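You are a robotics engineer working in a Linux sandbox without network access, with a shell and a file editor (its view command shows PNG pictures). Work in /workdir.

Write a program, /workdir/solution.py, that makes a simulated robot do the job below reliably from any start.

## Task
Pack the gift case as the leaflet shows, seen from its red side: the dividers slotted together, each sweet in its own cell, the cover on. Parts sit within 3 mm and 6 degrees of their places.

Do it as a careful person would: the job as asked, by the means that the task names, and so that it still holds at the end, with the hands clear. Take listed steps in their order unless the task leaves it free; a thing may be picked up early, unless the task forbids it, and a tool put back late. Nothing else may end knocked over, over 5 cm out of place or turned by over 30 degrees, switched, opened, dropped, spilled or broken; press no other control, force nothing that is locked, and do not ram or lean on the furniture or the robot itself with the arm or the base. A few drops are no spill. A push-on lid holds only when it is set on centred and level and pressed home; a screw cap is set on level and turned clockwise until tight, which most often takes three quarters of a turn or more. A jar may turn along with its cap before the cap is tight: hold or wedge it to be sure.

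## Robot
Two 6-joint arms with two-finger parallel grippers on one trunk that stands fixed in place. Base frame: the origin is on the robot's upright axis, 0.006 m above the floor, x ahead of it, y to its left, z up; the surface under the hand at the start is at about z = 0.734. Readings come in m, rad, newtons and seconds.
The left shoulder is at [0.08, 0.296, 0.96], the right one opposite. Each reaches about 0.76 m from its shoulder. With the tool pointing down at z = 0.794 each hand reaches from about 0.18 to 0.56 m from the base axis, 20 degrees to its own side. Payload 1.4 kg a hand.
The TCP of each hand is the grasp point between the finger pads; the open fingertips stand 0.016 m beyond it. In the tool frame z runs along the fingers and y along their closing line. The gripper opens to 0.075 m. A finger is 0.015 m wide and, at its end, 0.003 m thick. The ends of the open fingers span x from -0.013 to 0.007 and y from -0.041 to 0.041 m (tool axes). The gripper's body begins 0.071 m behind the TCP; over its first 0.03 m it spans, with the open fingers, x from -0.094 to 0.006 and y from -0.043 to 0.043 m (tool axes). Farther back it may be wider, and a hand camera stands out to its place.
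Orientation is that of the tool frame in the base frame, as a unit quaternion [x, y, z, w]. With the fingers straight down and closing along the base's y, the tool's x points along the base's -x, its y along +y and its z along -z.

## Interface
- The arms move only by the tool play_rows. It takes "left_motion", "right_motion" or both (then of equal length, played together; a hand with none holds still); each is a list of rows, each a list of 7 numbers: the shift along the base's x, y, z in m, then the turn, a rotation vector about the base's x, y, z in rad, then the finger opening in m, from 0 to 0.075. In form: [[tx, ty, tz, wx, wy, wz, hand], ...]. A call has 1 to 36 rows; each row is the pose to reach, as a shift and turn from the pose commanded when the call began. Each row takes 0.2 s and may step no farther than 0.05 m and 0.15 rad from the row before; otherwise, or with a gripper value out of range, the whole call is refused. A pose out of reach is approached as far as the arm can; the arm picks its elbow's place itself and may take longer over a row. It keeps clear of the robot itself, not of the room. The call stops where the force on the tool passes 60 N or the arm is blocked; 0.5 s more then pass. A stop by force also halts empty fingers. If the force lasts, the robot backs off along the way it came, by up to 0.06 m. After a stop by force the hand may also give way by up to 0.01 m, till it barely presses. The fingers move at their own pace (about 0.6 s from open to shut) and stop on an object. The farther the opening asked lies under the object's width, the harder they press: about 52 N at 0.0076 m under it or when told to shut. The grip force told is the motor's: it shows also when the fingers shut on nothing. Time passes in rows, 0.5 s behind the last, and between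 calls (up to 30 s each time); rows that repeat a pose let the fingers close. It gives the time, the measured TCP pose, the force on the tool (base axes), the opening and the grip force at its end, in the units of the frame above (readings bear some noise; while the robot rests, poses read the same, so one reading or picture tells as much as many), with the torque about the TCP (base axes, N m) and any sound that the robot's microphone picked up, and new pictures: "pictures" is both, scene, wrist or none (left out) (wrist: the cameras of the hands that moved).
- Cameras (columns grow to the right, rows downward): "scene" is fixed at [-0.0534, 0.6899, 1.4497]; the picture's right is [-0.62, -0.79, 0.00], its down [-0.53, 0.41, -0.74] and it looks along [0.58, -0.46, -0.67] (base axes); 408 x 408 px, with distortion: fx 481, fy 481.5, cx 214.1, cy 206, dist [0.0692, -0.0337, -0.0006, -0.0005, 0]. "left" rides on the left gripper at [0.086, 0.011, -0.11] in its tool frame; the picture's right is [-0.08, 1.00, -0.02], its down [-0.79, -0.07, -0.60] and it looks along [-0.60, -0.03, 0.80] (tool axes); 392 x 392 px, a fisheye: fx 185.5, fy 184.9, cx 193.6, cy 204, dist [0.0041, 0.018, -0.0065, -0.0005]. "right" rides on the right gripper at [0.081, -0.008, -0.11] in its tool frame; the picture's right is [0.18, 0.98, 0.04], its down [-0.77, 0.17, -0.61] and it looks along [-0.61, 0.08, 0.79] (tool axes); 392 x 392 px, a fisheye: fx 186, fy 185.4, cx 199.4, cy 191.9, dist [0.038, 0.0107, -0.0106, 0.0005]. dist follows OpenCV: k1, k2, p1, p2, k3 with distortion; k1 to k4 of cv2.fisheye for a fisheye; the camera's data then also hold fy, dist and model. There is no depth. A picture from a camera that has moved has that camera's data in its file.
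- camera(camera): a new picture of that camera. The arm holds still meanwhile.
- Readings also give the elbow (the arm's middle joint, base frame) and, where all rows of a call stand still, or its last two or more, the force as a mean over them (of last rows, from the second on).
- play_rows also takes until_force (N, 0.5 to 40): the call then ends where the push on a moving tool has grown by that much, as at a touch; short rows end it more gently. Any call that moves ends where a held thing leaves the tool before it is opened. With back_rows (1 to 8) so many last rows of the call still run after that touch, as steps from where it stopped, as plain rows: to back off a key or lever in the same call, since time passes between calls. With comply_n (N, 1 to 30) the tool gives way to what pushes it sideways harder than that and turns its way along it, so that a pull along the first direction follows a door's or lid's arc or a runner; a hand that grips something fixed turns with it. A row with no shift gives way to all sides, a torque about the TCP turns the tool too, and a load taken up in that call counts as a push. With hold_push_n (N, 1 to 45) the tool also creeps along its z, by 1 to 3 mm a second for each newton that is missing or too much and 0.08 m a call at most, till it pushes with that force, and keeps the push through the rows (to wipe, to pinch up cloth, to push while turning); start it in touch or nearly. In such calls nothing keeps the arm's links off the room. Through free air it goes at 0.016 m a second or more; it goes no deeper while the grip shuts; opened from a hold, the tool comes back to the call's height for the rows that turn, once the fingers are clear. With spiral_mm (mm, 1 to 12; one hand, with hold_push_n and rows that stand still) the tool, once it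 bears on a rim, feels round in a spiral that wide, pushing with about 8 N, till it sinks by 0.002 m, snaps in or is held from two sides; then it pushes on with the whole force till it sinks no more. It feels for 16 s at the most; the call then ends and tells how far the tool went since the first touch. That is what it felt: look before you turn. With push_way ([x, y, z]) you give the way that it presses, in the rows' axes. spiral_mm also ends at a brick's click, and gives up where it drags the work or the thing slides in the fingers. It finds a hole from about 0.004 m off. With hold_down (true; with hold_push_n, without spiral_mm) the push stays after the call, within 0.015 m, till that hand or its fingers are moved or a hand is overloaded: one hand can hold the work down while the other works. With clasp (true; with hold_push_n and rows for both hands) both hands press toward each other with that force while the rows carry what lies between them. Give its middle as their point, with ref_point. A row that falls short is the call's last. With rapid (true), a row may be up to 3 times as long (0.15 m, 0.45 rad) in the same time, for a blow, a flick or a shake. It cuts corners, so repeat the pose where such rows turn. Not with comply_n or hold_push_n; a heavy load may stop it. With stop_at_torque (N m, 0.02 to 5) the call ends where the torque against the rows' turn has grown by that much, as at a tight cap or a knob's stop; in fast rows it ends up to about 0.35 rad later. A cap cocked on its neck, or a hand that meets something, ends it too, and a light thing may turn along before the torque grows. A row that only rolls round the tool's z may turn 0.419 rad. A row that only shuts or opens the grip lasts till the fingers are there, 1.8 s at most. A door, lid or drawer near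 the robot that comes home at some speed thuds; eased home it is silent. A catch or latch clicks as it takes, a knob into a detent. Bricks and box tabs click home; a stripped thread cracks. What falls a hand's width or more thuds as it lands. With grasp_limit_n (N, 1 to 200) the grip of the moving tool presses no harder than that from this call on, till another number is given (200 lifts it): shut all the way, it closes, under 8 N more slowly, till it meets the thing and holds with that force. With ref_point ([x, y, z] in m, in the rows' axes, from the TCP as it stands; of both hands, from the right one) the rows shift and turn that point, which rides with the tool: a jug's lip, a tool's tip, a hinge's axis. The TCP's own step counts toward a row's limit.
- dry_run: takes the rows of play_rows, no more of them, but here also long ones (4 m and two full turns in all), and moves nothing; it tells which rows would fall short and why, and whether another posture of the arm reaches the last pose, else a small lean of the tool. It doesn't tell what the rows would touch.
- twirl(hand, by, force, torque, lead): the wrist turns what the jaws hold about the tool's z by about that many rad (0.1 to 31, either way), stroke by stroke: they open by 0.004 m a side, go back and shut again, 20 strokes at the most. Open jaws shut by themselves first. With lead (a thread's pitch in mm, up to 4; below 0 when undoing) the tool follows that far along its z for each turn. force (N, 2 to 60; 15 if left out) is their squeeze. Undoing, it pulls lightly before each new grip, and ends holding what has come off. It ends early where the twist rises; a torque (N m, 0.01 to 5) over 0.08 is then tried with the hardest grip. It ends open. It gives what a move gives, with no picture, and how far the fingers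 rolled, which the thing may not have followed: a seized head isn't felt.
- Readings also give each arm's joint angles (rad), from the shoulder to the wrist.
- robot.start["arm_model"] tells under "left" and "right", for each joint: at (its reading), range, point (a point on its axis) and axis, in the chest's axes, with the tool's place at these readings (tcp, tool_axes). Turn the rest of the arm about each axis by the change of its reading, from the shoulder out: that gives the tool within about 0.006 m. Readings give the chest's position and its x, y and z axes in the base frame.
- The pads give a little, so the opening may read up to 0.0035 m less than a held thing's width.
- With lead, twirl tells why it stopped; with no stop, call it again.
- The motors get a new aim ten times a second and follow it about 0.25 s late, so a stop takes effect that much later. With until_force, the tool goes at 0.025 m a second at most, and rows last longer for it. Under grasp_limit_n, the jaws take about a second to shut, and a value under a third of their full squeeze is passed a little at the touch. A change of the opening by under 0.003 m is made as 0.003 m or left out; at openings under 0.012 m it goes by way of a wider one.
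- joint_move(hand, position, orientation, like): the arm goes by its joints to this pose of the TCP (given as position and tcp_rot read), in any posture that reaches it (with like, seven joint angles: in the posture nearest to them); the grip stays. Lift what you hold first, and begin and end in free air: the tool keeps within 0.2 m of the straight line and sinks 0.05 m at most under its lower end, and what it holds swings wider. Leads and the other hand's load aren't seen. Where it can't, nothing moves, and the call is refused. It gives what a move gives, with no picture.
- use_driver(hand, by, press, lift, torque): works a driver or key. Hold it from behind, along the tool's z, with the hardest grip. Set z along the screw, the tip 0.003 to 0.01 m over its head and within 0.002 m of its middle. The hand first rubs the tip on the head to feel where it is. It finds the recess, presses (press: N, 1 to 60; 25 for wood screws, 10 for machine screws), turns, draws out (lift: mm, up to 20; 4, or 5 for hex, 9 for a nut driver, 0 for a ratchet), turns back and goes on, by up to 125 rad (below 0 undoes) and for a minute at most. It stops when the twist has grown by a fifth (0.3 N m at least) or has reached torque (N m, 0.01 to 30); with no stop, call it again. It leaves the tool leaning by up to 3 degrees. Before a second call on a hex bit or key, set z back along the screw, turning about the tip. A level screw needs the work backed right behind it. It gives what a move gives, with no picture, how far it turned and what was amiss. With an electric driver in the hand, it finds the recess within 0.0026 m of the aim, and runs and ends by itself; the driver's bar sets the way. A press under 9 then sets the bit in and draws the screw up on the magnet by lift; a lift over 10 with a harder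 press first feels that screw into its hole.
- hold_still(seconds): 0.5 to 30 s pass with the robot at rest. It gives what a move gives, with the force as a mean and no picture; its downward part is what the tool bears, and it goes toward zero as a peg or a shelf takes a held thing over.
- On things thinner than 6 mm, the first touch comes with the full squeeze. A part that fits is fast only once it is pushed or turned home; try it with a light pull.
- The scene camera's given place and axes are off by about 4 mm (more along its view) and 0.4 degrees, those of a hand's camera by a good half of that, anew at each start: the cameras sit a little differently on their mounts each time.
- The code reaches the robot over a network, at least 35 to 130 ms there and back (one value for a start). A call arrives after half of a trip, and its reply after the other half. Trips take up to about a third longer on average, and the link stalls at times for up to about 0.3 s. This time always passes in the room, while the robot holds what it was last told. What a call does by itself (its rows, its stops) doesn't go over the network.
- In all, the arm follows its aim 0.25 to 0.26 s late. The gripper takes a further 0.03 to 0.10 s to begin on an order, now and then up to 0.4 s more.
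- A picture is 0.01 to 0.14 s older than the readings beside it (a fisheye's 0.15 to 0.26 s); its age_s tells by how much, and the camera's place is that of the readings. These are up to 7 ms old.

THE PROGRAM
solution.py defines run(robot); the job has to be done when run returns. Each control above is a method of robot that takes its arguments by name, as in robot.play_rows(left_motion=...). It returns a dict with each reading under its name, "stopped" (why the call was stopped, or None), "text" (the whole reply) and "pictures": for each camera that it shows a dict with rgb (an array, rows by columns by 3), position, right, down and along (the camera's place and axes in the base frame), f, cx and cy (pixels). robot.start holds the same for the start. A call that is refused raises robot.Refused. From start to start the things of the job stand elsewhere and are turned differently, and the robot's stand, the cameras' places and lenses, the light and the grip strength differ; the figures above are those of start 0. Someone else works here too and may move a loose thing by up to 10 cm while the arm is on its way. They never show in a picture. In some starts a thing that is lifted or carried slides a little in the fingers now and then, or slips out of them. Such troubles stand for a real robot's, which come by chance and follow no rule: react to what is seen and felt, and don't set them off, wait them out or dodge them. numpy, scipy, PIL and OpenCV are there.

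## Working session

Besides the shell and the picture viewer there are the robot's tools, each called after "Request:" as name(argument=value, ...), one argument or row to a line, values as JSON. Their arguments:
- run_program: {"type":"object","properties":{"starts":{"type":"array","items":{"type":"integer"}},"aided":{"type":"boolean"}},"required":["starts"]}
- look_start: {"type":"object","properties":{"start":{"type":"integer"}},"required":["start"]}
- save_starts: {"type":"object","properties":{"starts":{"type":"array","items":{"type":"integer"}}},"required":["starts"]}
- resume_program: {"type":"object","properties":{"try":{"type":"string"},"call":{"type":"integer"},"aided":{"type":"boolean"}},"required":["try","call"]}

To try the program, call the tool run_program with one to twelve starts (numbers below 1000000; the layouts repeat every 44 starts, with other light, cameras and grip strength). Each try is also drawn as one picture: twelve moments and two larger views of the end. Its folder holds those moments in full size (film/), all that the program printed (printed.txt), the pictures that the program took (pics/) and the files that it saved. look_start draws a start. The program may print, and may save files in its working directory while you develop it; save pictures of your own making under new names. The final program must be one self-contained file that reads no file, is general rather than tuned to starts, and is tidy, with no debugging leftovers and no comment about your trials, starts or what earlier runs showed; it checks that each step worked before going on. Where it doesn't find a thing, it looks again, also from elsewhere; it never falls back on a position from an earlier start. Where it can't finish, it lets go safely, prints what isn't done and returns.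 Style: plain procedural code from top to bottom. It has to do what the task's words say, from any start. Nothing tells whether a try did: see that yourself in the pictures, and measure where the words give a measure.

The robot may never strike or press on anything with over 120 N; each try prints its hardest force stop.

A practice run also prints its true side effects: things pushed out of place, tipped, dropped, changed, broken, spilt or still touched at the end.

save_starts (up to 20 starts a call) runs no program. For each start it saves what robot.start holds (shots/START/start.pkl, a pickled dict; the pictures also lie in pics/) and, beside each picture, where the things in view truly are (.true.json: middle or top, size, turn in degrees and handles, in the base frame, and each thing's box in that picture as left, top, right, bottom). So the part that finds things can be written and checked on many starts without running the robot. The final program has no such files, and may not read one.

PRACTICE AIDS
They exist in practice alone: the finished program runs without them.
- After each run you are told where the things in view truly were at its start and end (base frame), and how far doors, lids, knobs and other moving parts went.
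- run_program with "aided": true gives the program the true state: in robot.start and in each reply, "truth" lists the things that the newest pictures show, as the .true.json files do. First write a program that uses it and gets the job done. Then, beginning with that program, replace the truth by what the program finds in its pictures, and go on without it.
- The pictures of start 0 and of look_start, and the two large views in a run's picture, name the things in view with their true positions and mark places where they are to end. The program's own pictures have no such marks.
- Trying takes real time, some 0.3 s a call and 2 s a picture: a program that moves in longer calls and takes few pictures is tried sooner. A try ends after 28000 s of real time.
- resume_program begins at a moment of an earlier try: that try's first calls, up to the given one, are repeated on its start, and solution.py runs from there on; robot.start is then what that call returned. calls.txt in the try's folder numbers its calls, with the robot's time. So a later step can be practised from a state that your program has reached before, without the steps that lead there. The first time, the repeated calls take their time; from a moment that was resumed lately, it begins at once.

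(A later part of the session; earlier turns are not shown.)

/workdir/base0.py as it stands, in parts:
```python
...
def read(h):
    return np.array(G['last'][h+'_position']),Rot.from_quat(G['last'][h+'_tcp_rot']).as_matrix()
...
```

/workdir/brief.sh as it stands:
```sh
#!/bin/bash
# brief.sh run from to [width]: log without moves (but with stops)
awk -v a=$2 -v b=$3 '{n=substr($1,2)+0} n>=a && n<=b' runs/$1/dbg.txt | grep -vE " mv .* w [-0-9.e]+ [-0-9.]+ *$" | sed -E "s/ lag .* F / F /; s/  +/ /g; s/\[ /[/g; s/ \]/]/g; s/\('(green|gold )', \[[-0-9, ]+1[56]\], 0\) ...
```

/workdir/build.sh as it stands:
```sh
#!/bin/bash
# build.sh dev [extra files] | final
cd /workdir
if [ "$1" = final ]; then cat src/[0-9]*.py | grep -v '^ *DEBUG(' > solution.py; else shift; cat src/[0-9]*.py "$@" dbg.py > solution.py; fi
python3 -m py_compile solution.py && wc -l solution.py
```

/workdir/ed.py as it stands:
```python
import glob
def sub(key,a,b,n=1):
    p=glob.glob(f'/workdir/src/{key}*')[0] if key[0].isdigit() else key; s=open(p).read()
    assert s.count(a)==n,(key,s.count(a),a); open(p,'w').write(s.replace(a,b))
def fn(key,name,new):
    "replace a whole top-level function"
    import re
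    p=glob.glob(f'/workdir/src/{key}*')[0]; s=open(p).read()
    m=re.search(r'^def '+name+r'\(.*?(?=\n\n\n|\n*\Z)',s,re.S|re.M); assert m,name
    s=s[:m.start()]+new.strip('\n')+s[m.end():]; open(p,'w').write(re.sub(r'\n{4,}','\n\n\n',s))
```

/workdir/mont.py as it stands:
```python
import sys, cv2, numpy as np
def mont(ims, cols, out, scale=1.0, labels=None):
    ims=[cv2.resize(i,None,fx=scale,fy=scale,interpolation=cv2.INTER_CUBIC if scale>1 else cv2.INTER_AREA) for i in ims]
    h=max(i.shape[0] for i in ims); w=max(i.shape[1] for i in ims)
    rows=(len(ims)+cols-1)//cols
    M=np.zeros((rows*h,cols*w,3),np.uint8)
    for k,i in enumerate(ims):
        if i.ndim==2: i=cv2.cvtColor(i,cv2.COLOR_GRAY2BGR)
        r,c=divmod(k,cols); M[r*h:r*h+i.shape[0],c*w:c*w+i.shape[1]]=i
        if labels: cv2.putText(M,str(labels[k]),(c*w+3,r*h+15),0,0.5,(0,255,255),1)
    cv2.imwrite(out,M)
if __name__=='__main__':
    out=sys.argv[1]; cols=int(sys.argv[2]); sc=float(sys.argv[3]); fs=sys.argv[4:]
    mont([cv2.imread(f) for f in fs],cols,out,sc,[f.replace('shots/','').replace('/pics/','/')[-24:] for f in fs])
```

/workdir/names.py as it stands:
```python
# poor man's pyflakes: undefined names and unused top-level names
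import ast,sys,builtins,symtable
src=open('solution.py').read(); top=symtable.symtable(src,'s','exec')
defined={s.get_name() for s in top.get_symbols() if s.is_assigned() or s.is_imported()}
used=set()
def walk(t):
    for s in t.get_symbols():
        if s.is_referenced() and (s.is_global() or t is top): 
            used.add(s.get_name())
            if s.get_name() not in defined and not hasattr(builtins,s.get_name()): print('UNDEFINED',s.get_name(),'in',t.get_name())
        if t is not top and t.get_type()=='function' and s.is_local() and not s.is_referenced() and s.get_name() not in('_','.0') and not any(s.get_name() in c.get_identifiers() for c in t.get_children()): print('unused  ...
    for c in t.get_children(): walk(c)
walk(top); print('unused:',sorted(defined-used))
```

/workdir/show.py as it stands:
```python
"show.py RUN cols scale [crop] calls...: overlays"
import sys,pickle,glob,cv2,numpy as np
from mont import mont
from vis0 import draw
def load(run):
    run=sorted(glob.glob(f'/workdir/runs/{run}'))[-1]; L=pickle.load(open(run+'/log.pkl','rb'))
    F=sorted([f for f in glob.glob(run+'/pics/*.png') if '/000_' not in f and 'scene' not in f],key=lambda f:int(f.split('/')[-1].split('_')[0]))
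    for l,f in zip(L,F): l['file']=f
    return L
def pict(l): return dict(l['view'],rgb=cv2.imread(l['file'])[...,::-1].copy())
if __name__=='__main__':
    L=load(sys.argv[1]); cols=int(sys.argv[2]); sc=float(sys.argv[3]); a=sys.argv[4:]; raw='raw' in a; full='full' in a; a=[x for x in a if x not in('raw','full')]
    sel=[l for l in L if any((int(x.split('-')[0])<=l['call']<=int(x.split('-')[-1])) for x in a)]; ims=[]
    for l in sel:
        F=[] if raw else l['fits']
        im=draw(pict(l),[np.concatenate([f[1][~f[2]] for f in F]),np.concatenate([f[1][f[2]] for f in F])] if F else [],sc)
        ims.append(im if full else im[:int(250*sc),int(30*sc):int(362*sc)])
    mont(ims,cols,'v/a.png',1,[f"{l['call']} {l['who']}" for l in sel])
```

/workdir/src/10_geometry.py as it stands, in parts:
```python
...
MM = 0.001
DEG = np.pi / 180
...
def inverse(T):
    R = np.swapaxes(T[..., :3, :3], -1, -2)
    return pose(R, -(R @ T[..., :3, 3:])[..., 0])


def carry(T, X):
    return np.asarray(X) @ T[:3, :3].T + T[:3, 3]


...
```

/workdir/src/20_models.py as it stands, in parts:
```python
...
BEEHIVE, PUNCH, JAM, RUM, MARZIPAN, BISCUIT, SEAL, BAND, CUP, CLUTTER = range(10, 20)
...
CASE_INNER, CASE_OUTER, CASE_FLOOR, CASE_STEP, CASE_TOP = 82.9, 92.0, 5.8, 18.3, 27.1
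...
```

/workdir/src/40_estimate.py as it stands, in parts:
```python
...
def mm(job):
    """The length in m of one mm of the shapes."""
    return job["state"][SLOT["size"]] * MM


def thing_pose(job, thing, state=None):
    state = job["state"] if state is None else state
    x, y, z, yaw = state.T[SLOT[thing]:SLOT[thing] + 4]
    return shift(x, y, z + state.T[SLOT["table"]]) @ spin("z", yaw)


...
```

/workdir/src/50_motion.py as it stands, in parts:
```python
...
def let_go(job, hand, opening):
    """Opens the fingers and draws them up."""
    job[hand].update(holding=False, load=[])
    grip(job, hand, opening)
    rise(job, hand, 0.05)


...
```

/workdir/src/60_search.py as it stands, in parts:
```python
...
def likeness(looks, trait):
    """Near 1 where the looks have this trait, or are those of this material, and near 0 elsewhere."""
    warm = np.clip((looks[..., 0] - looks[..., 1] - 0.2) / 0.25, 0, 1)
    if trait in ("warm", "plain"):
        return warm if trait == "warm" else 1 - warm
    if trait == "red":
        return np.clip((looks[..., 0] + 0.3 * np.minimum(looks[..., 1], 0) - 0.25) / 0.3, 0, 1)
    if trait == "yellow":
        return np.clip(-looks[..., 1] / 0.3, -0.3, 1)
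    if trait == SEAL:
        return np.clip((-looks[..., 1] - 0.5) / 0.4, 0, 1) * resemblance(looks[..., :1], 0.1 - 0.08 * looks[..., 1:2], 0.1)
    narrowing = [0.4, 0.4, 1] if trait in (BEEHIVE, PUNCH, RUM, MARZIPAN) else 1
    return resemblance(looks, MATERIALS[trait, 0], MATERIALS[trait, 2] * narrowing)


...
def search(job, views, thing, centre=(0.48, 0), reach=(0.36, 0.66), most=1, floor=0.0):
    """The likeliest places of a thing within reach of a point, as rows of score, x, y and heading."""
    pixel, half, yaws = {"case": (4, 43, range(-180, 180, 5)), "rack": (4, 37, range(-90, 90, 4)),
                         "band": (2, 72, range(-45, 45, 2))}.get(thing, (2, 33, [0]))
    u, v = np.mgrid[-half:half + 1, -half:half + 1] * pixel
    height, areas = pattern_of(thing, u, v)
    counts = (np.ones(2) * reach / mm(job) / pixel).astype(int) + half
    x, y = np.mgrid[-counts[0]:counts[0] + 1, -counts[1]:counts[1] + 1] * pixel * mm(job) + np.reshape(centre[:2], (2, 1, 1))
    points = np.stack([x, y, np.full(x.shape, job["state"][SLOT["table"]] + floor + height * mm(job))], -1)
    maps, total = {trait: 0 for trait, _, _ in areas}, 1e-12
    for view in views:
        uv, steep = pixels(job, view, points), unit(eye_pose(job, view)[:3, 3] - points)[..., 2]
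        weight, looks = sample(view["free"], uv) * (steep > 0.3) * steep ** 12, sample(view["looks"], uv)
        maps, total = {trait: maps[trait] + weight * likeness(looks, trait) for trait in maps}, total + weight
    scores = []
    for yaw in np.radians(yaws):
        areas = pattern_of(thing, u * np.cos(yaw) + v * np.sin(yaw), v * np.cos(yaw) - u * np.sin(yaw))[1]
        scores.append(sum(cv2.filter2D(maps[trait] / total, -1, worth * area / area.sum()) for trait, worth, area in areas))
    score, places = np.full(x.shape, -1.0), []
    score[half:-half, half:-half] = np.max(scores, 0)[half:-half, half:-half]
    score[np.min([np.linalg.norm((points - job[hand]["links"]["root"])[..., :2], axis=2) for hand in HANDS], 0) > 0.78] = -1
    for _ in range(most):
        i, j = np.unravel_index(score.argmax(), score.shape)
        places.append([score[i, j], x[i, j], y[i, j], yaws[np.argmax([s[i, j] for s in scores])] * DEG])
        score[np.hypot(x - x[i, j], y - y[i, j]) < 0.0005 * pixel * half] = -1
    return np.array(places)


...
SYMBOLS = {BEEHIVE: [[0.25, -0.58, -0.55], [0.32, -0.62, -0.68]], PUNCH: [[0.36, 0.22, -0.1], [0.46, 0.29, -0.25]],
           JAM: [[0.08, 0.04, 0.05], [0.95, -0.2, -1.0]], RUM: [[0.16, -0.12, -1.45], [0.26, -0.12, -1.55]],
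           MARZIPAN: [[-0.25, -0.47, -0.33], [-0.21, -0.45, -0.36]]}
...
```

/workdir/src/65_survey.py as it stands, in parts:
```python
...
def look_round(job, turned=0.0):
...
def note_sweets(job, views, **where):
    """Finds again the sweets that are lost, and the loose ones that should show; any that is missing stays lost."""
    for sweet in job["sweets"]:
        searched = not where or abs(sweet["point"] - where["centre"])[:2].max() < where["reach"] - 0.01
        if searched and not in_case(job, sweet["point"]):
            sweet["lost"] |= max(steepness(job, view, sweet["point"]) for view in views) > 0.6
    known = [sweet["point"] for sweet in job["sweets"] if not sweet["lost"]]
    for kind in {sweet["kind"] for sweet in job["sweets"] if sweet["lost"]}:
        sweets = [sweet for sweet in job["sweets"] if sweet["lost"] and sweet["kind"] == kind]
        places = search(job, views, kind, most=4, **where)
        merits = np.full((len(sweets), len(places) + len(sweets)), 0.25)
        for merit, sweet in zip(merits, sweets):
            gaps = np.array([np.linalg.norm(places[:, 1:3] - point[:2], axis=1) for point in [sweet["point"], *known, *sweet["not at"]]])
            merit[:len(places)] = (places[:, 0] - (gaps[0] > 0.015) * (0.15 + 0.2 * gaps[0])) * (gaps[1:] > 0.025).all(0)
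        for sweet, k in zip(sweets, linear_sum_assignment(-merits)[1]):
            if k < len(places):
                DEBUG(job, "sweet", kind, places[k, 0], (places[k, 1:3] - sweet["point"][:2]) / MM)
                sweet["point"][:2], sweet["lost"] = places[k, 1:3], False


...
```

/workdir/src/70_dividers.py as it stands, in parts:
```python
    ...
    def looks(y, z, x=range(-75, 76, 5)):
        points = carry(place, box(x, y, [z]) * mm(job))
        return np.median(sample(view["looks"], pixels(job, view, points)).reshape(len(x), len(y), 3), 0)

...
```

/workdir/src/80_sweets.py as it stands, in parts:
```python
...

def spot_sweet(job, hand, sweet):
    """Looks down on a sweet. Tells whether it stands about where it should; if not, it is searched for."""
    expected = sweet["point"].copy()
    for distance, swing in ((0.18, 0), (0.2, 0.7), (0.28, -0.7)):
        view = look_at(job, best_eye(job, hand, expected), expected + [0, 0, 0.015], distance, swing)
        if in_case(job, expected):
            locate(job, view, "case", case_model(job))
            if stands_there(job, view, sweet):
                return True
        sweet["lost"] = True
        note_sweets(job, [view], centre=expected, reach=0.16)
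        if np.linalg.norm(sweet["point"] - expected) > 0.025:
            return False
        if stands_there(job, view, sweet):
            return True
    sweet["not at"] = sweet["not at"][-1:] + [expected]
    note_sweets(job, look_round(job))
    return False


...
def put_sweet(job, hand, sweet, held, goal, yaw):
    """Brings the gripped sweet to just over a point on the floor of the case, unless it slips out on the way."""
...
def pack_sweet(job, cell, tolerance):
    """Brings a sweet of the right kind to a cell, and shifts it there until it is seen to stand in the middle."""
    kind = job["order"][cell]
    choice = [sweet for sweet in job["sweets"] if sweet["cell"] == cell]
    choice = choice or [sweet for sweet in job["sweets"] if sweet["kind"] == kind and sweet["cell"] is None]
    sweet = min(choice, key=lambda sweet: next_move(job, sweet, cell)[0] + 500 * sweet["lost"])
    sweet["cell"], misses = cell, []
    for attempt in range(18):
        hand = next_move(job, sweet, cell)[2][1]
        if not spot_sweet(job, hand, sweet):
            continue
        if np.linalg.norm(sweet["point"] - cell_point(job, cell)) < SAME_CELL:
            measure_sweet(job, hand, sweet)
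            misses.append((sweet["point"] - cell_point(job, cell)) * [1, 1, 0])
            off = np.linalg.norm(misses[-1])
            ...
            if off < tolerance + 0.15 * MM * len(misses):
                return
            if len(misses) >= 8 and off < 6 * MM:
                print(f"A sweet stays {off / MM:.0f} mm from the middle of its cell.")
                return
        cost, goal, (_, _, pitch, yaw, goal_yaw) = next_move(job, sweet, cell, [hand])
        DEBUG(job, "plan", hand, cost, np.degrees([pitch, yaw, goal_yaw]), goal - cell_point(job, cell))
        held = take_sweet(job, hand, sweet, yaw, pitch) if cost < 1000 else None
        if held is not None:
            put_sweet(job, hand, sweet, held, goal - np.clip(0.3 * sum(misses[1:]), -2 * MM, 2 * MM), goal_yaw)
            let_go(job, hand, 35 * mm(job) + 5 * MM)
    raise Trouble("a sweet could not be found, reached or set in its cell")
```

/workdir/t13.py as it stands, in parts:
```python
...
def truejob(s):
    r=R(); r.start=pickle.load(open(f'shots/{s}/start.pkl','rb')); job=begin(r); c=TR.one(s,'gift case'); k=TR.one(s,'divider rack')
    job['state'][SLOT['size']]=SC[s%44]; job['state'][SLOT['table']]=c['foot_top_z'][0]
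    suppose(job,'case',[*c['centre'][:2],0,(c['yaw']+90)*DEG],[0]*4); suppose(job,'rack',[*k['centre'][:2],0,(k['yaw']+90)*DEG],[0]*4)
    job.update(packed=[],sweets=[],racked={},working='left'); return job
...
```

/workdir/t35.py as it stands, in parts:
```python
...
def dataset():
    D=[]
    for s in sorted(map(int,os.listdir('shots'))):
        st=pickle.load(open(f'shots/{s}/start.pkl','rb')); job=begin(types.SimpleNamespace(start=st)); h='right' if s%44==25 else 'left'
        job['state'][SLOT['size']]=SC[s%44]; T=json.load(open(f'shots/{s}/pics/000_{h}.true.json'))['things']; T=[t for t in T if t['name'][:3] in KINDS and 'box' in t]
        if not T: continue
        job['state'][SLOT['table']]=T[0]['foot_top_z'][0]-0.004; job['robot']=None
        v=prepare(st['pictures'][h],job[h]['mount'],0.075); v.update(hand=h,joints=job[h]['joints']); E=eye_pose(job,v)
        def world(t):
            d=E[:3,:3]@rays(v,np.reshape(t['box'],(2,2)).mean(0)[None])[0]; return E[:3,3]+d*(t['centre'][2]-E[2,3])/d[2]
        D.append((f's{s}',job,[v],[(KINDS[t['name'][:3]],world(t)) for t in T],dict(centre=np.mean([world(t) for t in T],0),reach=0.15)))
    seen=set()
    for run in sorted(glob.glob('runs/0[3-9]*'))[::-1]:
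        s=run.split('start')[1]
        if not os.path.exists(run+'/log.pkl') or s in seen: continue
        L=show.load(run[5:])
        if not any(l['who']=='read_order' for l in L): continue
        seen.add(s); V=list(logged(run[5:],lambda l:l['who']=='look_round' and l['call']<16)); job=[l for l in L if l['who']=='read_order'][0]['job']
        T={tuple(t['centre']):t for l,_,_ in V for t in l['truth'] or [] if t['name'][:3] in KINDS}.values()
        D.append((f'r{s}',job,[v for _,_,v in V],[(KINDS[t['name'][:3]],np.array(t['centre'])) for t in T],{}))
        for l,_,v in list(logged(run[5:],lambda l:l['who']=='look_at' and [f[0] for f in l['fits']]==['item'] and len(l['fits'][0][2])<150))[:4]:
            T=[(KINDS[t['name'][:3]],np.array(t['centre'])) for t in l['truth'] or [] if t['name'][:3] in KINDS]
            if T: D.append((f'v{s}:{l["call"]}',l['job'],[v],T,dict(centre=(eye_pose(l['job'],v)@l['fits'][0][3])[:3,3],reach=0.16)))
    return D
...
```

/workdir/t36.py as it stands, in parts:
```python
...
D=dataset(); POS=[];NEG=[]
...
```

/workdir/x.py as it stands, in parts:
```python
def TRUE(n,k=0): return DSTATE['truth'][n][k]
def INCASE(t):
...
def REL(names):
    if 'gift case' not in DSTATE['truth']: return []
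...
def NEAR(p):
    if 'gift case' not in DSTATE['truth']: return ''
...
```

View /workdir/v/a.png

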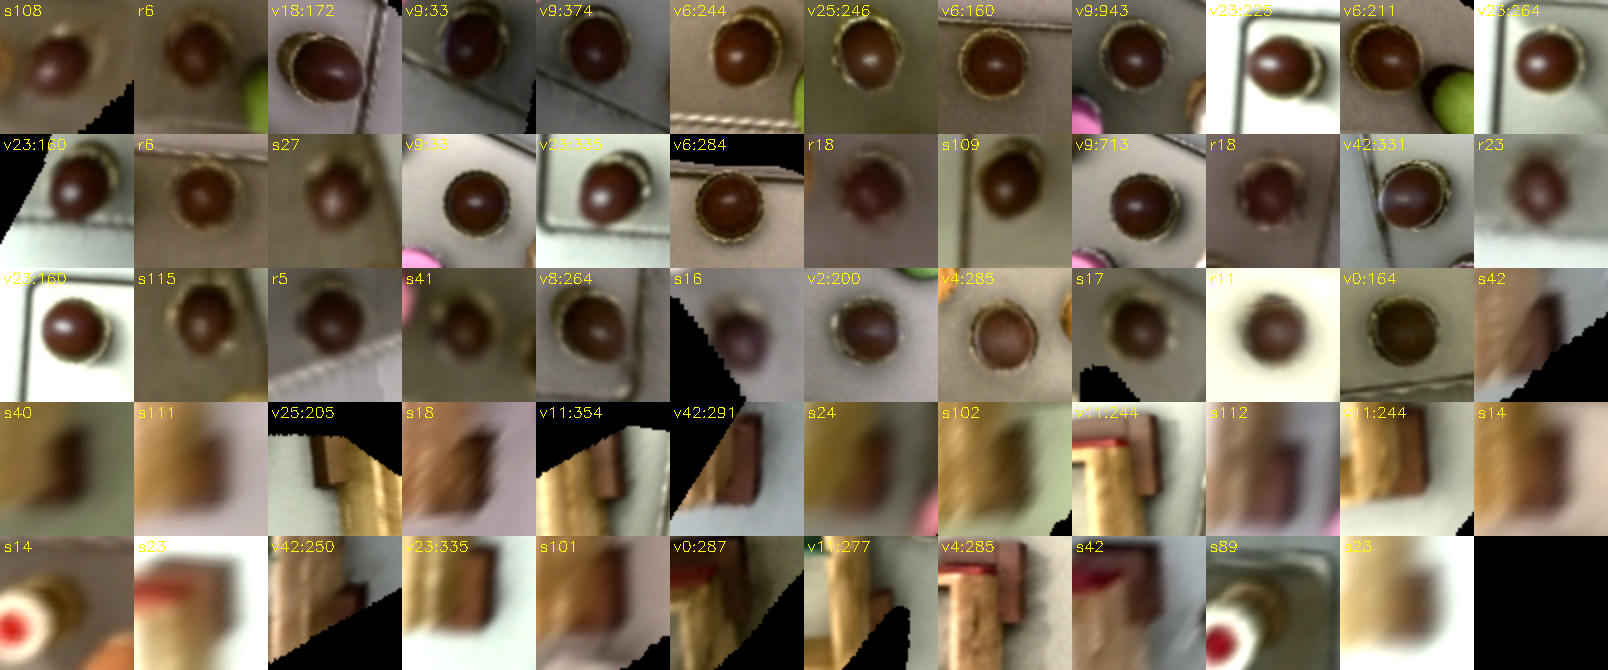

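```bash
cd /workdir && python3 - <<'EOF'
import pickle,numpy as np
np.set_printoptions(precision=2,suppress=True,linewidth=200)
POS,NEG=pickle.load(open('/tmp/rum.pkl','rb')); u,v=np.mgrid[-33:34,-33:34]; r=np.hypot(u,v)
for n,m in (('centre',r<10),('cup',abs(r-16)<1.5),('round',abs(r-23)<3)):
    A=np.array([np.median(x[3][m],0) for x in POS]); A=np.c_[A,A[:,0]+0.3*A[:,1]]
    print(n); print(np.percentile(A,[0,2,10,50,90,98,100],axis=0).T)
EOF
```

```text
centre
[[ 0.25  0.28  0.32  0.39  0.5   0.54  0.55]
 [-0.89 -0.67 -0.58 -0.29 -0.11 -0.07 -0.06]
 [-1.87 -1.66 -1.52 -1.33 -1.2  -1.15 -1.01]
 [ 0.09  0.11  0.19  0.3   0.42  0.47  0.48]]
cup
[[ 0.02  0.04  0.06  0.1   0.17  0.2   0.27]
 [-0.47 -0.43 -0.35 -0.19 -0.1  -0.06 -0.04]
 [-1.53 -1.26 -1.01 -0.77 -0.55 -0.4  -0.25]
 [-0.04 -0.02 -0.    0.04  0.1   0.12  0.19]]
round
[[-0.01  0.    0.01  0.03  0.07  0.12  0.19]
 [-0.34 -0.3  -0.2  -0.08 -0.03 -0.    0.02]
 [-1.07 -0.9  -0.7  -0.41 -0.02  0.07  0.26]
 [-0.05 -0.04 -0.02  0.01  0.03  0.08  0.09]]
```

```bash
cd /workdir && python3 - <<'EOF'
from ed import *
sub('60','''    narrowing = [0.4, 0.4, 1] if trait in (BEEHIVE, PUNCH, RUM, MARZIPAN) else 1
''','''    if trait == RUM:
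        reddish = np.interp(looks[..., 0] + 0.2 * looks[..., 1], [0.09, 0.2, 0.6, 0.85], [0, 1, 1, 0])
        return reddish * np.interp(looks[..., 2], [-1.05, -0.7], [1, 0])
    narrowing = [0.4, 0.4, 1] if trait in (BEEHIVE, PUNCH, MARZIPAN) else 1
''')
sub('60','''    for _ in range(most):
''','''    if thing in SYMBOLS:
        score[abs(abs(carry(inverse(thing_pose(job, "case")), points)[..., :2]).max(2) / mm(job) - CASE_OUTER) < 18] = -1
    for _ in range(most):
''')
EOF
python3 - <<'EOF'
import re
s=open('/workdir/t35.py').read()
s=s.replace("        D.append((f's{s}'","        c=TR.one(s,'gift case')\n        if c: job['state'][38:42]=[*(np.array(c['centre'])+np.mean([world(t)-t['centre'] for t in T],0))[:2],0,c['yaw']*DEG]\n        D.append((f's{s}'")
open('/workdir/t35.py','w').write(s)
EOF
python3 t35.py 10 13; python3 t36.py
```

```text
10 106 true [0.38 0.53 0.66 0.89] false [0.18 0.37 0.45 0.52] s109:0.38/0.14 s101:0.56/0.40 r9:0.71/0.52 r40:0.53/0.31 s116:0.74/0.49 s28:0.50/0.12 r20:0.63/0.36
13 100 true [0.53 0.61 0.78 0.89] false [0.32 0.64 0.72 0.78] r10:0.80/0.78 v23:335:0.75/0.72 v0:164:0.70/0.65 v11:354:0.83/0.76 v0:233:0.70/0.61 v0:196:0.71/0.56 v42:331:0.86/0.69
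```

View /workdir/v/a.png

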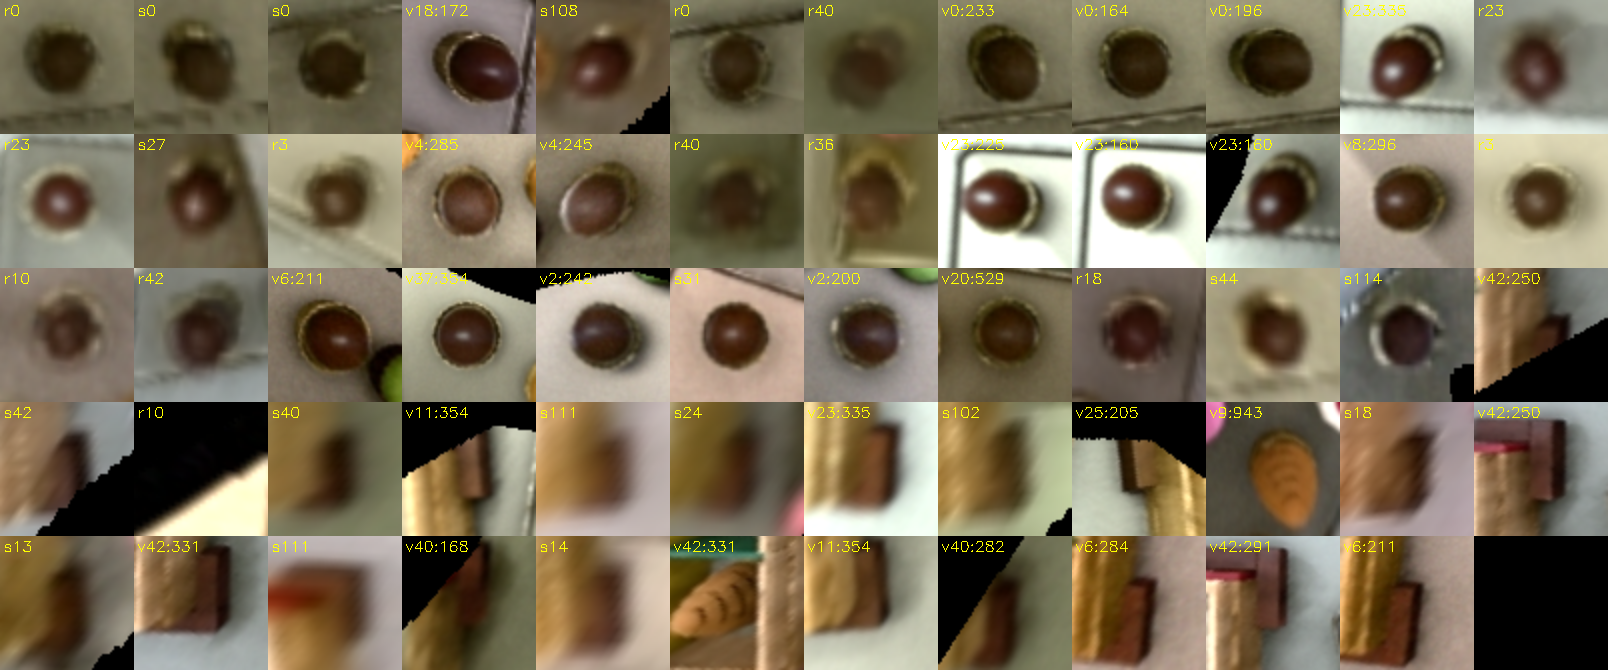

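```bash
cd /workdir && python3 - <<'EOF'
from ed import *
sub('60','''        score[abs(abs(carry(inverse(thing_pose(job, "case")), points)[..., :2]).max(2) / mm(job) - CASE_OUTER) < 18] = -1
''','''        walls_and_blocks = abs(abs(carry(inverse(thing_pose(job, "case")), points)[..., :2]).max(2) / mm(job) - 100) < 26
        score[walls_and_blocks] = -1
''')
sub('65','''            merit[:len(places)] = (places[:, 0] - (gaps[0] > 0.015) * (0.15 + 0.2 * gaps[0])) * (gaps[1:] > 0.025).all(0)
''','''            unlikely = np.interp(gaps[0], [0.012, 0.018, 0.2, 0.3], [0, 0.15, 0.2, 0.45])
            merit[:len(places)] = (places[:, 0] - unlikely) * (gaps[1:] > 0.025).all(0)
''')
EOF
python3 t35.py 13; ./brief.sh 046_start23 500 774 | cut -c1-170 | grep -v " fit case" | head -70
```

```text
13 100 true [0.53 0.61 0.78 0.89] false [0.17 0.46 0.67 0.78] r10:0.80/0.78 v42:331:0.86/0.67 v9:943:0.94/0.70 v36:390:0.91/0.64 r0:0.53/0.12 s0:0.54/0.02 v9:713:0.91/0.58
[503] squeeze 34.79 [5.4, 5.2, 5.8, 5.4, 5.7]
[508] fit held 0.85 34 [-0.3 0.1 0.6 -0.0 -0. -0.]
[514] now [0.24 0.5 2.8 -0.0 0.0 -0.1]
[518] fit item 0.94 72 [-0.4 -1.6 1.2 -0.0 -0. -0.0]
[520] fit item 0.88 72 [-0.3 -0.1 -0.4 0. -0.0 0.]
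[520] places [1.2 56.36 0.7 55.7]
[520] result (1, 0) 13 [1. 56.1 5.8] 0.9448 ('rum b', [0.2, 56.9, 20.0], 0)
[520] STEP front row of sweets
[524] sweet 10 0.9129 [-1.9 1.9]
[524] fit item 0.98 58 [2.6 -0.4 -2.0 0. -0.0 -0.0]
[524] plan left 4.935 [36. -11.7 -41.7] [0. 0. 0.]
[527] fit item 0.93 61 [5.7 -1.5 -3.0 -0.0 -0.0 -0.0]
[530] fit item 0.86 63 [1.0 -0.2 -1.3 -0.0 0.0 -0.0]
[531] grasp [0.47 0.1] 0.1271
[538] squeeze 35.13 [6.0, 5.9, 5.7, 6.1, 5.7]
[542] fit held 0.94 49 [0.3 0.0 0. -0.0 -0.0 -0.]
[545] fit held 0.69 32 [-0.8 0.2 0.5 0. 0. -0.]
[552] now [0.23 -0.1 3.1 0.1 0.0 0.2]
[558] fit item 0.97 66 [0.3 0.1 0.0 0.0 0. -0.0]
[560] fit item 1 60 [-0.33 -0.3 0.3 -0.0 -0.0 -0.0]
[560] places [-56.71 -56.2 -56.9 -56.4]
[560] result (0, 2) 10 [-56.8 -56.3 5.8] 0.6073 ('beehi', [-57.2, -56.7, 21.0], 0)
[563] sweet 13 0.5301 [5.69 -11.3]
[563] fit item 0.49 57 [-1.1 -2.1 1.6 -0.0 -0.0 -0.0]
[565] sweet 13 0.4807 [1.9 -28.45]
[568] fit item 0.32 31 [1.4 -0.6 -0.6 -0. -0. 0.]
[568] sweet 13 0.5644 [-9.48 -138.4]
[570] fit item 0.63 41 [-9.3 -4.1 1.1 0.0 0.0 -0.0]
[570] plan right 13.73 [32. -19.0 33.4] [0. 0. 0.]
[573] fit item 0.59 41 [1.0 0.1 -2.5 -0.0 -0. 0.0]
[576] fit item 0.65 34 [-2.3 2.2 -0.8 -0.0 -0.0 0.0]
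[580] fit item 0.72 46 [-1.2 3.9 0.0 0.0 0.0 0.0]
[580] plan right 17.6 [32. -18.99 33.5] [0. 0. 0.]
[583] fit item 0.59 29 [-1.0 -0.1 -0.3 0.0 -0. -0.]
[588] fit item 0.54 26 [-2.5 0.5 1.1 0.0 -0.0 -0.]
[592] fit item 0.81 36 [1.5 -4.8 -0.9 0.0 -0.0 -0.]
[592] plan right 15.13 [32. -18.9 33.5] [0. 0. 0.]
[595] fit item 0.55 38 [3.0 1.2 -2.6 -0.0 0. 0.0]
[600] fit item 0.61 33 [-2.1 1.7 -1.0 -0.0 -0. 0.0]
[604] fit item 0.58 57 [0.2 1.4 -0.4 0.0 -0. 0.0]
[604] plan right 15.97 [32. -19.0 33.4] [0. 0. 0.]
[607] fit item 0.41 34 [-1.5 0.1 -0.7 0.0 -0.0 -0.0]
[611] fit item 0.67 49 [1.5 -1.1 -1.0 -0. -0. 0.0]
[611] plan right 14.54 [32. -19.0 33.4] [0. 0. 0.]
[614] fit item 0.68 37 [2.7 0.8 -2.6 -0.0 0. 0.0]
[619] fit item 0.71 35 [-0.0 1.7 -2.4 -0.0 0. 0.0]
[623] fit item 0.7 57 [0.23 1.1 0.0 0.0 -0.0 0.0]
[623] plan right 14.33 [32. -19.0 33.4] [0. 0. 0.]
[626] fit item 0.64 36 [0.6 0.8 -0.6 -0.0 0. 0.0]
[630] fit item 0.59 32 [-0.7 0.6 -2.8 -0.0 0. 0.]
[634] fit item 0.67 54 [1.8 -1. -2.0 -0.0 -0.0 -0.0]
[634] plan right 14.39 [32. -19.0 33.4] [0. 0. 0.]
[637] fit item 0.68 38 [3.3 0.8 -3.3 -0.0 0. 0.0]
[642] fit item 0.58 36 [-1.0 1.8 -1.7 -0.0 0. 0.0]
[646] fit item 0.65 54 [-4.4 1.7 0.7 -0. -0.0 0.0]
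[646] plan right 18.2 [36. -26.51 25.9] [0. 0. 0.]
[649] fit item 0.59 37 [0.8 1.4 -2.6 0.0 -0. -0.0]
[653] fit item 0.75 28 [1.8 0.2 -3.1 -0. 0.0 0.0]
[657] fit item 0.74 42 [4.2 -1.7 -0.3 -0. 0. 0.0]
[657] plan right 14.32 [32. -18.9 33.5] [0. 0. 0.]
[660] fit item 0.61 44 [1.4 1.0 -3.4 -0.0 -0.0 0.0]
[665] fit item 0.59 34 [0.1 1.2 -1.8 -0.0 0. 0.0]
[669] fit item 0.68 56 [-0.2 1.3 -0.4 0.0 0. 0.0]
[669] plan right 16.13 [32. -19. 33.5] [0. 0. 0.]
[672] fit item 0.79 38 [0.2 0.2 -2.0 -0. -0.0 0.0]
[676] fit item 0.81 31 [1.8 1.4 -2.4 -0.0 0.0 0.0]
[680] fit item 0.57 56 [-0.5 0.2 0.2 0.0 -0. -0.0]
[680] plan right 17.02 [32. -19. 33.5] [0. 0. 0.]
[683] fit item 0.53 36 [0.3 -0.5 -1.3 0. 0. -0.0]
[688] fit item 0.67 27 [2.5 0.7 -2.9 -0. 0.0 0.0]
```

```bash
cd /workdir && grep "sweet 13" runs/046_start23/dbg.txt | head -20; python3 show.py 046_start23 3 1.3 full 563 565 568 >/dev/null
```

```text
[30] sweet 13 0.5423 [-60.69 -66.38]
[30] sweet 13 0.4425 [ 85.35 -66.38]
[160] sweet 13 0.4405 [ 1.93 -1.85]
[160] sweet 13 0.4044 [-0.06 -3.75]
[225] sweet 13 0.3678 [-2.05 -2.17]
[264] sweet 13 0.3968 [1.9  0.02]
[264] sweet 13 0.3856 [3.94 3.55]
[335] sweet 13 0.6371 [ 62.73 -94.98]
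[415] sweet 13 0.4668 [0.09 0.  ]
[455] sweet 13 0.4866 [1.9 0. ]
[563] sweet 13 0.5301 [  5.69 -11.38]
[565] sweet 13 0.4807 [  1.9  -28.45]
[568] sweet 13 0.5644 [  -9.48 -138.42]
```

View /workdir/v/a.png

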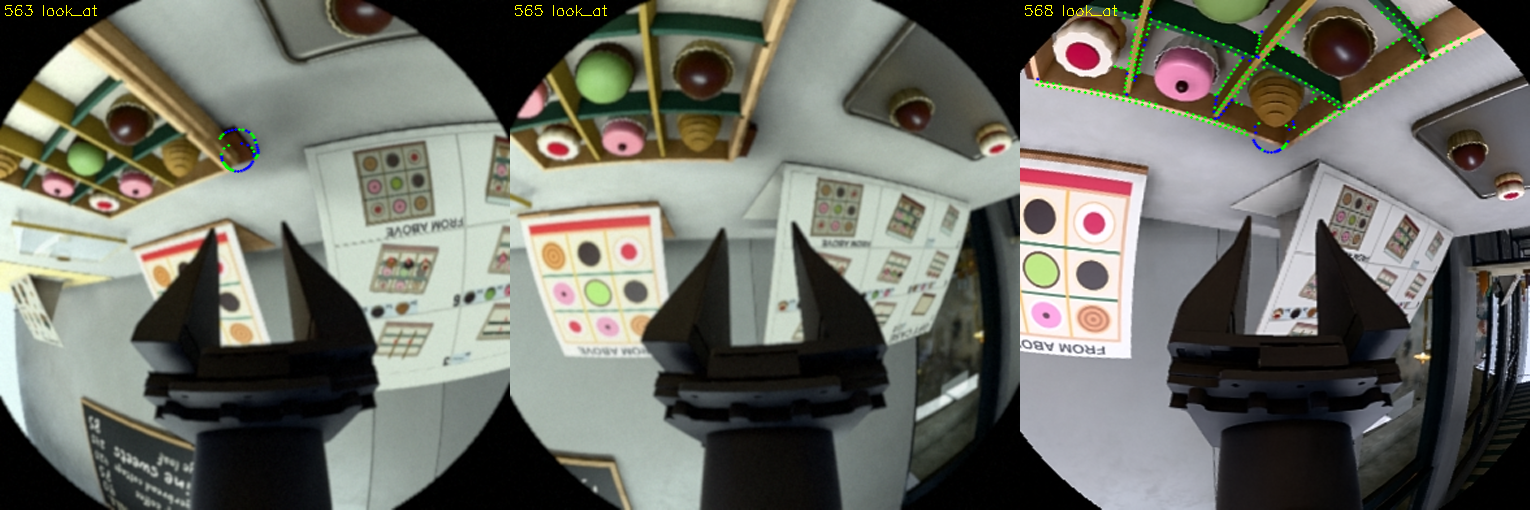

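```bash
cd /workdir && python3 - <<'EOF'
from ed import *
sub('65','(gaps[1:] > 0.025)','(gaps[1:] > 0.03)')
sub('80','''    sweet["not at"] = sweet["not at"][-1:] + [expected]
    note_sweets(job, look_round(job))
    return False
''','''    seek_elsewhere(job, sweet)
    return False
''')
sub('80','''def spot_sweet(job''','''def seek_elsewhere(job, sweet):
    sweet["lost"], sweet["not at"] = True, sweet["not at"][-1:] + [sweet["point"].copy()]
    note_sweets(job, look_round(job))


def spot_sweet(job''')
sub('80','''sweet["cell"], misses = cell, []''','''sweet["cell"], misses, empty_grips = cell, [], 0''')
sub('80','''        if held is not None:
            put_sweet(job, hand, sweet, held, goal - np.clip(0.3 * sum(misses[1:]), -2 * MM, 2 * MM), goal_yaw)
            let_go(job, hand, 35 * mm(job) + 5 * MM)
''','''        empty_grips += held is None
        if held is not None:
            put_sweet(job, hand, sweet, held, goal - np.clip(0.3 * sum(misses[1:]), -2 * MM, 2 * MM), goal_yaw)
            let_go(job, hand, 35 * mm(job) + 5 * MM)
        elif empty_grips % 3 == 0 and not misses:
            seek_elsewhere(job, sweet)
''')
EOF
./brief.sh 046_start11 45 125 | cut -c1-150 | grep -v " fit case\| off "
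```

```text
[45] fit rack 0.81 291 [-0.1 -0.2 0.4 -0.1 -0.0 0.0]
[50] fit held 0.8 44 [1.05 -0.0 -0.0 -0.3 -0.0 -0.1]
[50] try
[53] now [-5. 0. 0. 25.4 37.4] [0 0 0 0 0] -0.0204 [-5.08 0.1 -0.0 26.8 38.6]
[55] now [-5.66 -1.5 -1.1 12.4 27.6]
[56] now [0. 0. 0. 13.4 27.4] [0. 1.8 0.6 0. 0.] -0.0204 [2.49 -0.9 -0.6 16.2 28.6]
[58] now [0.5 0. 0. 13.4 19.4] [0. 0. 1.8 0. 0.] 0.1434 [3.86 -0.5 -0.2 11.5 15.8]
[58] result True [('green', [33, -2, 30], 1)]
[59] now [0. 0. 0. 6.72 6.7] [0. 0. 0. 0. 0.] 0.1434 [-0.1 0.3 0.3 4.0 5.7]
[60] now [0 0 0 0 0] [0. 0. 0. 0. 0.] 0.1434 [-0.34 0.3 0.3 0.1 1.8]
[65] fit held 0.55 84 [0.4 -7.7 3.1 0.0 1.8 -0.2]
[65] inspect 0.5476 [0.49 -7.7 3.1 0.0 1.8 -0.2] [('green', [33, -1, 18], 2)]
[67] fit held 0.47 281 [-2.1 -1.9 -1.5 -5.2 1.3 0.0]
[67] inspect 0.4662 [-1.75 -9.7 1.6 -5.1 3.1 -0.1] [('green', [33, -1, 18], 2)]
[67] plan left 2.401 [-58.16 0. 28.1 0. 175.0 0.] [180. 0. 180. 0.]
[81] fit held 0.8 44 [2.68 -0.2 0.0 -0.2 0.0 0.0]
[81] try
[82] now [-5. 0. 0. 25.46 37.4] [0 0 0 0 0] 0 [-4.1 0.5 0.7 27.7 38.8]
[84] now [-4.82 0.1 -0. 13.8 28.6]
[85] now [0. 0. 0. 13.46 27.4] [0. 1.8 0.6 0. 0.] 0 [5.6 -2.3 -0.9 15.3 26.1]
[87] now [0.5 0. 0. 13.46 19.4] [0. 0. 1.8 0. 0.] 0.1644 [4.3 -0.5 0.0 12.4 16.8]
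[87] result True [('green', [28, -1, 31], 5)]
[89] now [0. 0. 0. 7.66 7.6] [0. 0. 0. 0. 0.] 0.05513 [1.4 0.7 2. 13.2 15.9]
[90] now [0. 0. 0. 7.6 7.6] [0. 0. 0. 0. 0.] 0.05513 [1.42 0.8 2.1 13.2 15.9]
[93] now [0. 0. 0. 7.6 7.6] [0.5 1. 1. 0. 0.] -0.1953 [1.32 1.2 2.0 14.7 16.1]
[94] now [0. 0. 0. 8.46 8.4] [0.5 1. 1. 0. 0.] -0.1953 [0.8 -0.3 1.3 13.8 15.6]
[95] now [0. 0. 0. 7.77 7.7] [1. 2. 2. 0. 0.] -0.1953 [0.8 -0.6 1.5 13.9 15.5]
[96] now [0. 0. 0. 7.76 7.7] [1.5 3. 3. 0. 0.] -0.1953 [0.4 0.6 2.0 14.6 16.2]
[98] fit held 0.86 43 [0.8 -0.2 0.0 -0.1 0.0 0.1]
[98] try
[99] now [-5. 0. 0. 25.47 37.4] [0 0 0 0 0] 0 [-7.7 1.5 0.8 27.1 38.2]
[103] now [-4.32 0.2 0.3 12.7 28.1]
[104] now [0. 0. 0. 13.47 27.4] [0. 1.8 0.6 0. 0.] 0 [6.6 -0.4 0.5 17.3 27.5]
[105] now [0.5 0. 0. 13.47 19.4] [0. 0. 1.8 0. 0.] 0 [5.7 -1.7 -0.8 12.7 17.5]
[105] result True [('green', [28, -1, 31], 5)]
[107] now [0. 0. 0. 8.15 8.1] [0. 0. 0. 0. 0.] 0.1263 [0.8 -1.6 -1.0 3.5 5.3]
[108] now [0 0 0 0 0] [0. 0. 0. 0. 0.] 0.1263 [1.95 0.5 0.7 2.8 2.8]
[109] now [0 0 0 0 0] [0.5 1. 1. 0. 0.] 0.1263 [2.71 0.3 0.5 2.2 0.2]
[110] now [0 0 0 0 0] [0.5 1. 1. 0. 0.] 0.1263 [2.83 0.9 0.6 1.7 -0.9]
[115] fit held 0.71 93 [0.1 0.4 -1.5 -0.5 0.9 -0.1]
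[115] inspect 0.7097 [0.14 0.4 -1.5 -0.5 0.9 -0.1] []
[117] fit held 0.7 279 [-0.06 -1.2 0.4 -3.7 -1.0 0.0]
[117] inspect 0.7025 [0.09 -0.7 -1.0 -4.2 -0.0 -0.0] []
[117] STEP green divider
[117] plan left 2.146 [-58.3 0. 28.23 0. 175.0 0.] [180. 0. 180. 0.]
[119] find rack 0.8054 0.3898 -0.1489 0.4538
[119] fit rack 0.93 116 [-0.6 3.7 1.1 -0.1 0.0 1.9]
[119] slots {1: 4, 2: 5, 3: 5}
[119] plan left 2.149 [-58.3 0. 28.23 0. 175.0 0.] [180. 0. 180. 0.]
[121] fit rack 0.69 329 [-0.3 0.7 -0.3 0.0 0.2 0.3]
[123] fit rack 0.79 300 [-0.0 -0.3 0.3 -0.2 0.1 0.0]
```

```bash
cd /workdir && ./build.sh dev x.py; python3 names.py | grep -v "unused local"; wc -l src/*.py solution.py
```

```text
1838 solution.py
unused: []
     6 src/00_head.py
   171 src/10_geometry.py
   143 src/20_models.py
   184 src/30_edges.py
   125 src/40_estimate.py
   215 src/50_motion.py
   125 src/60_search.py
   143 src/65_survey.py
   269 src/70_dividers.py
   236 src/80_sweets.py
   133 src/85_cover.py
    43 src/90_run.py
  1838 solution.py
  3631 total
```

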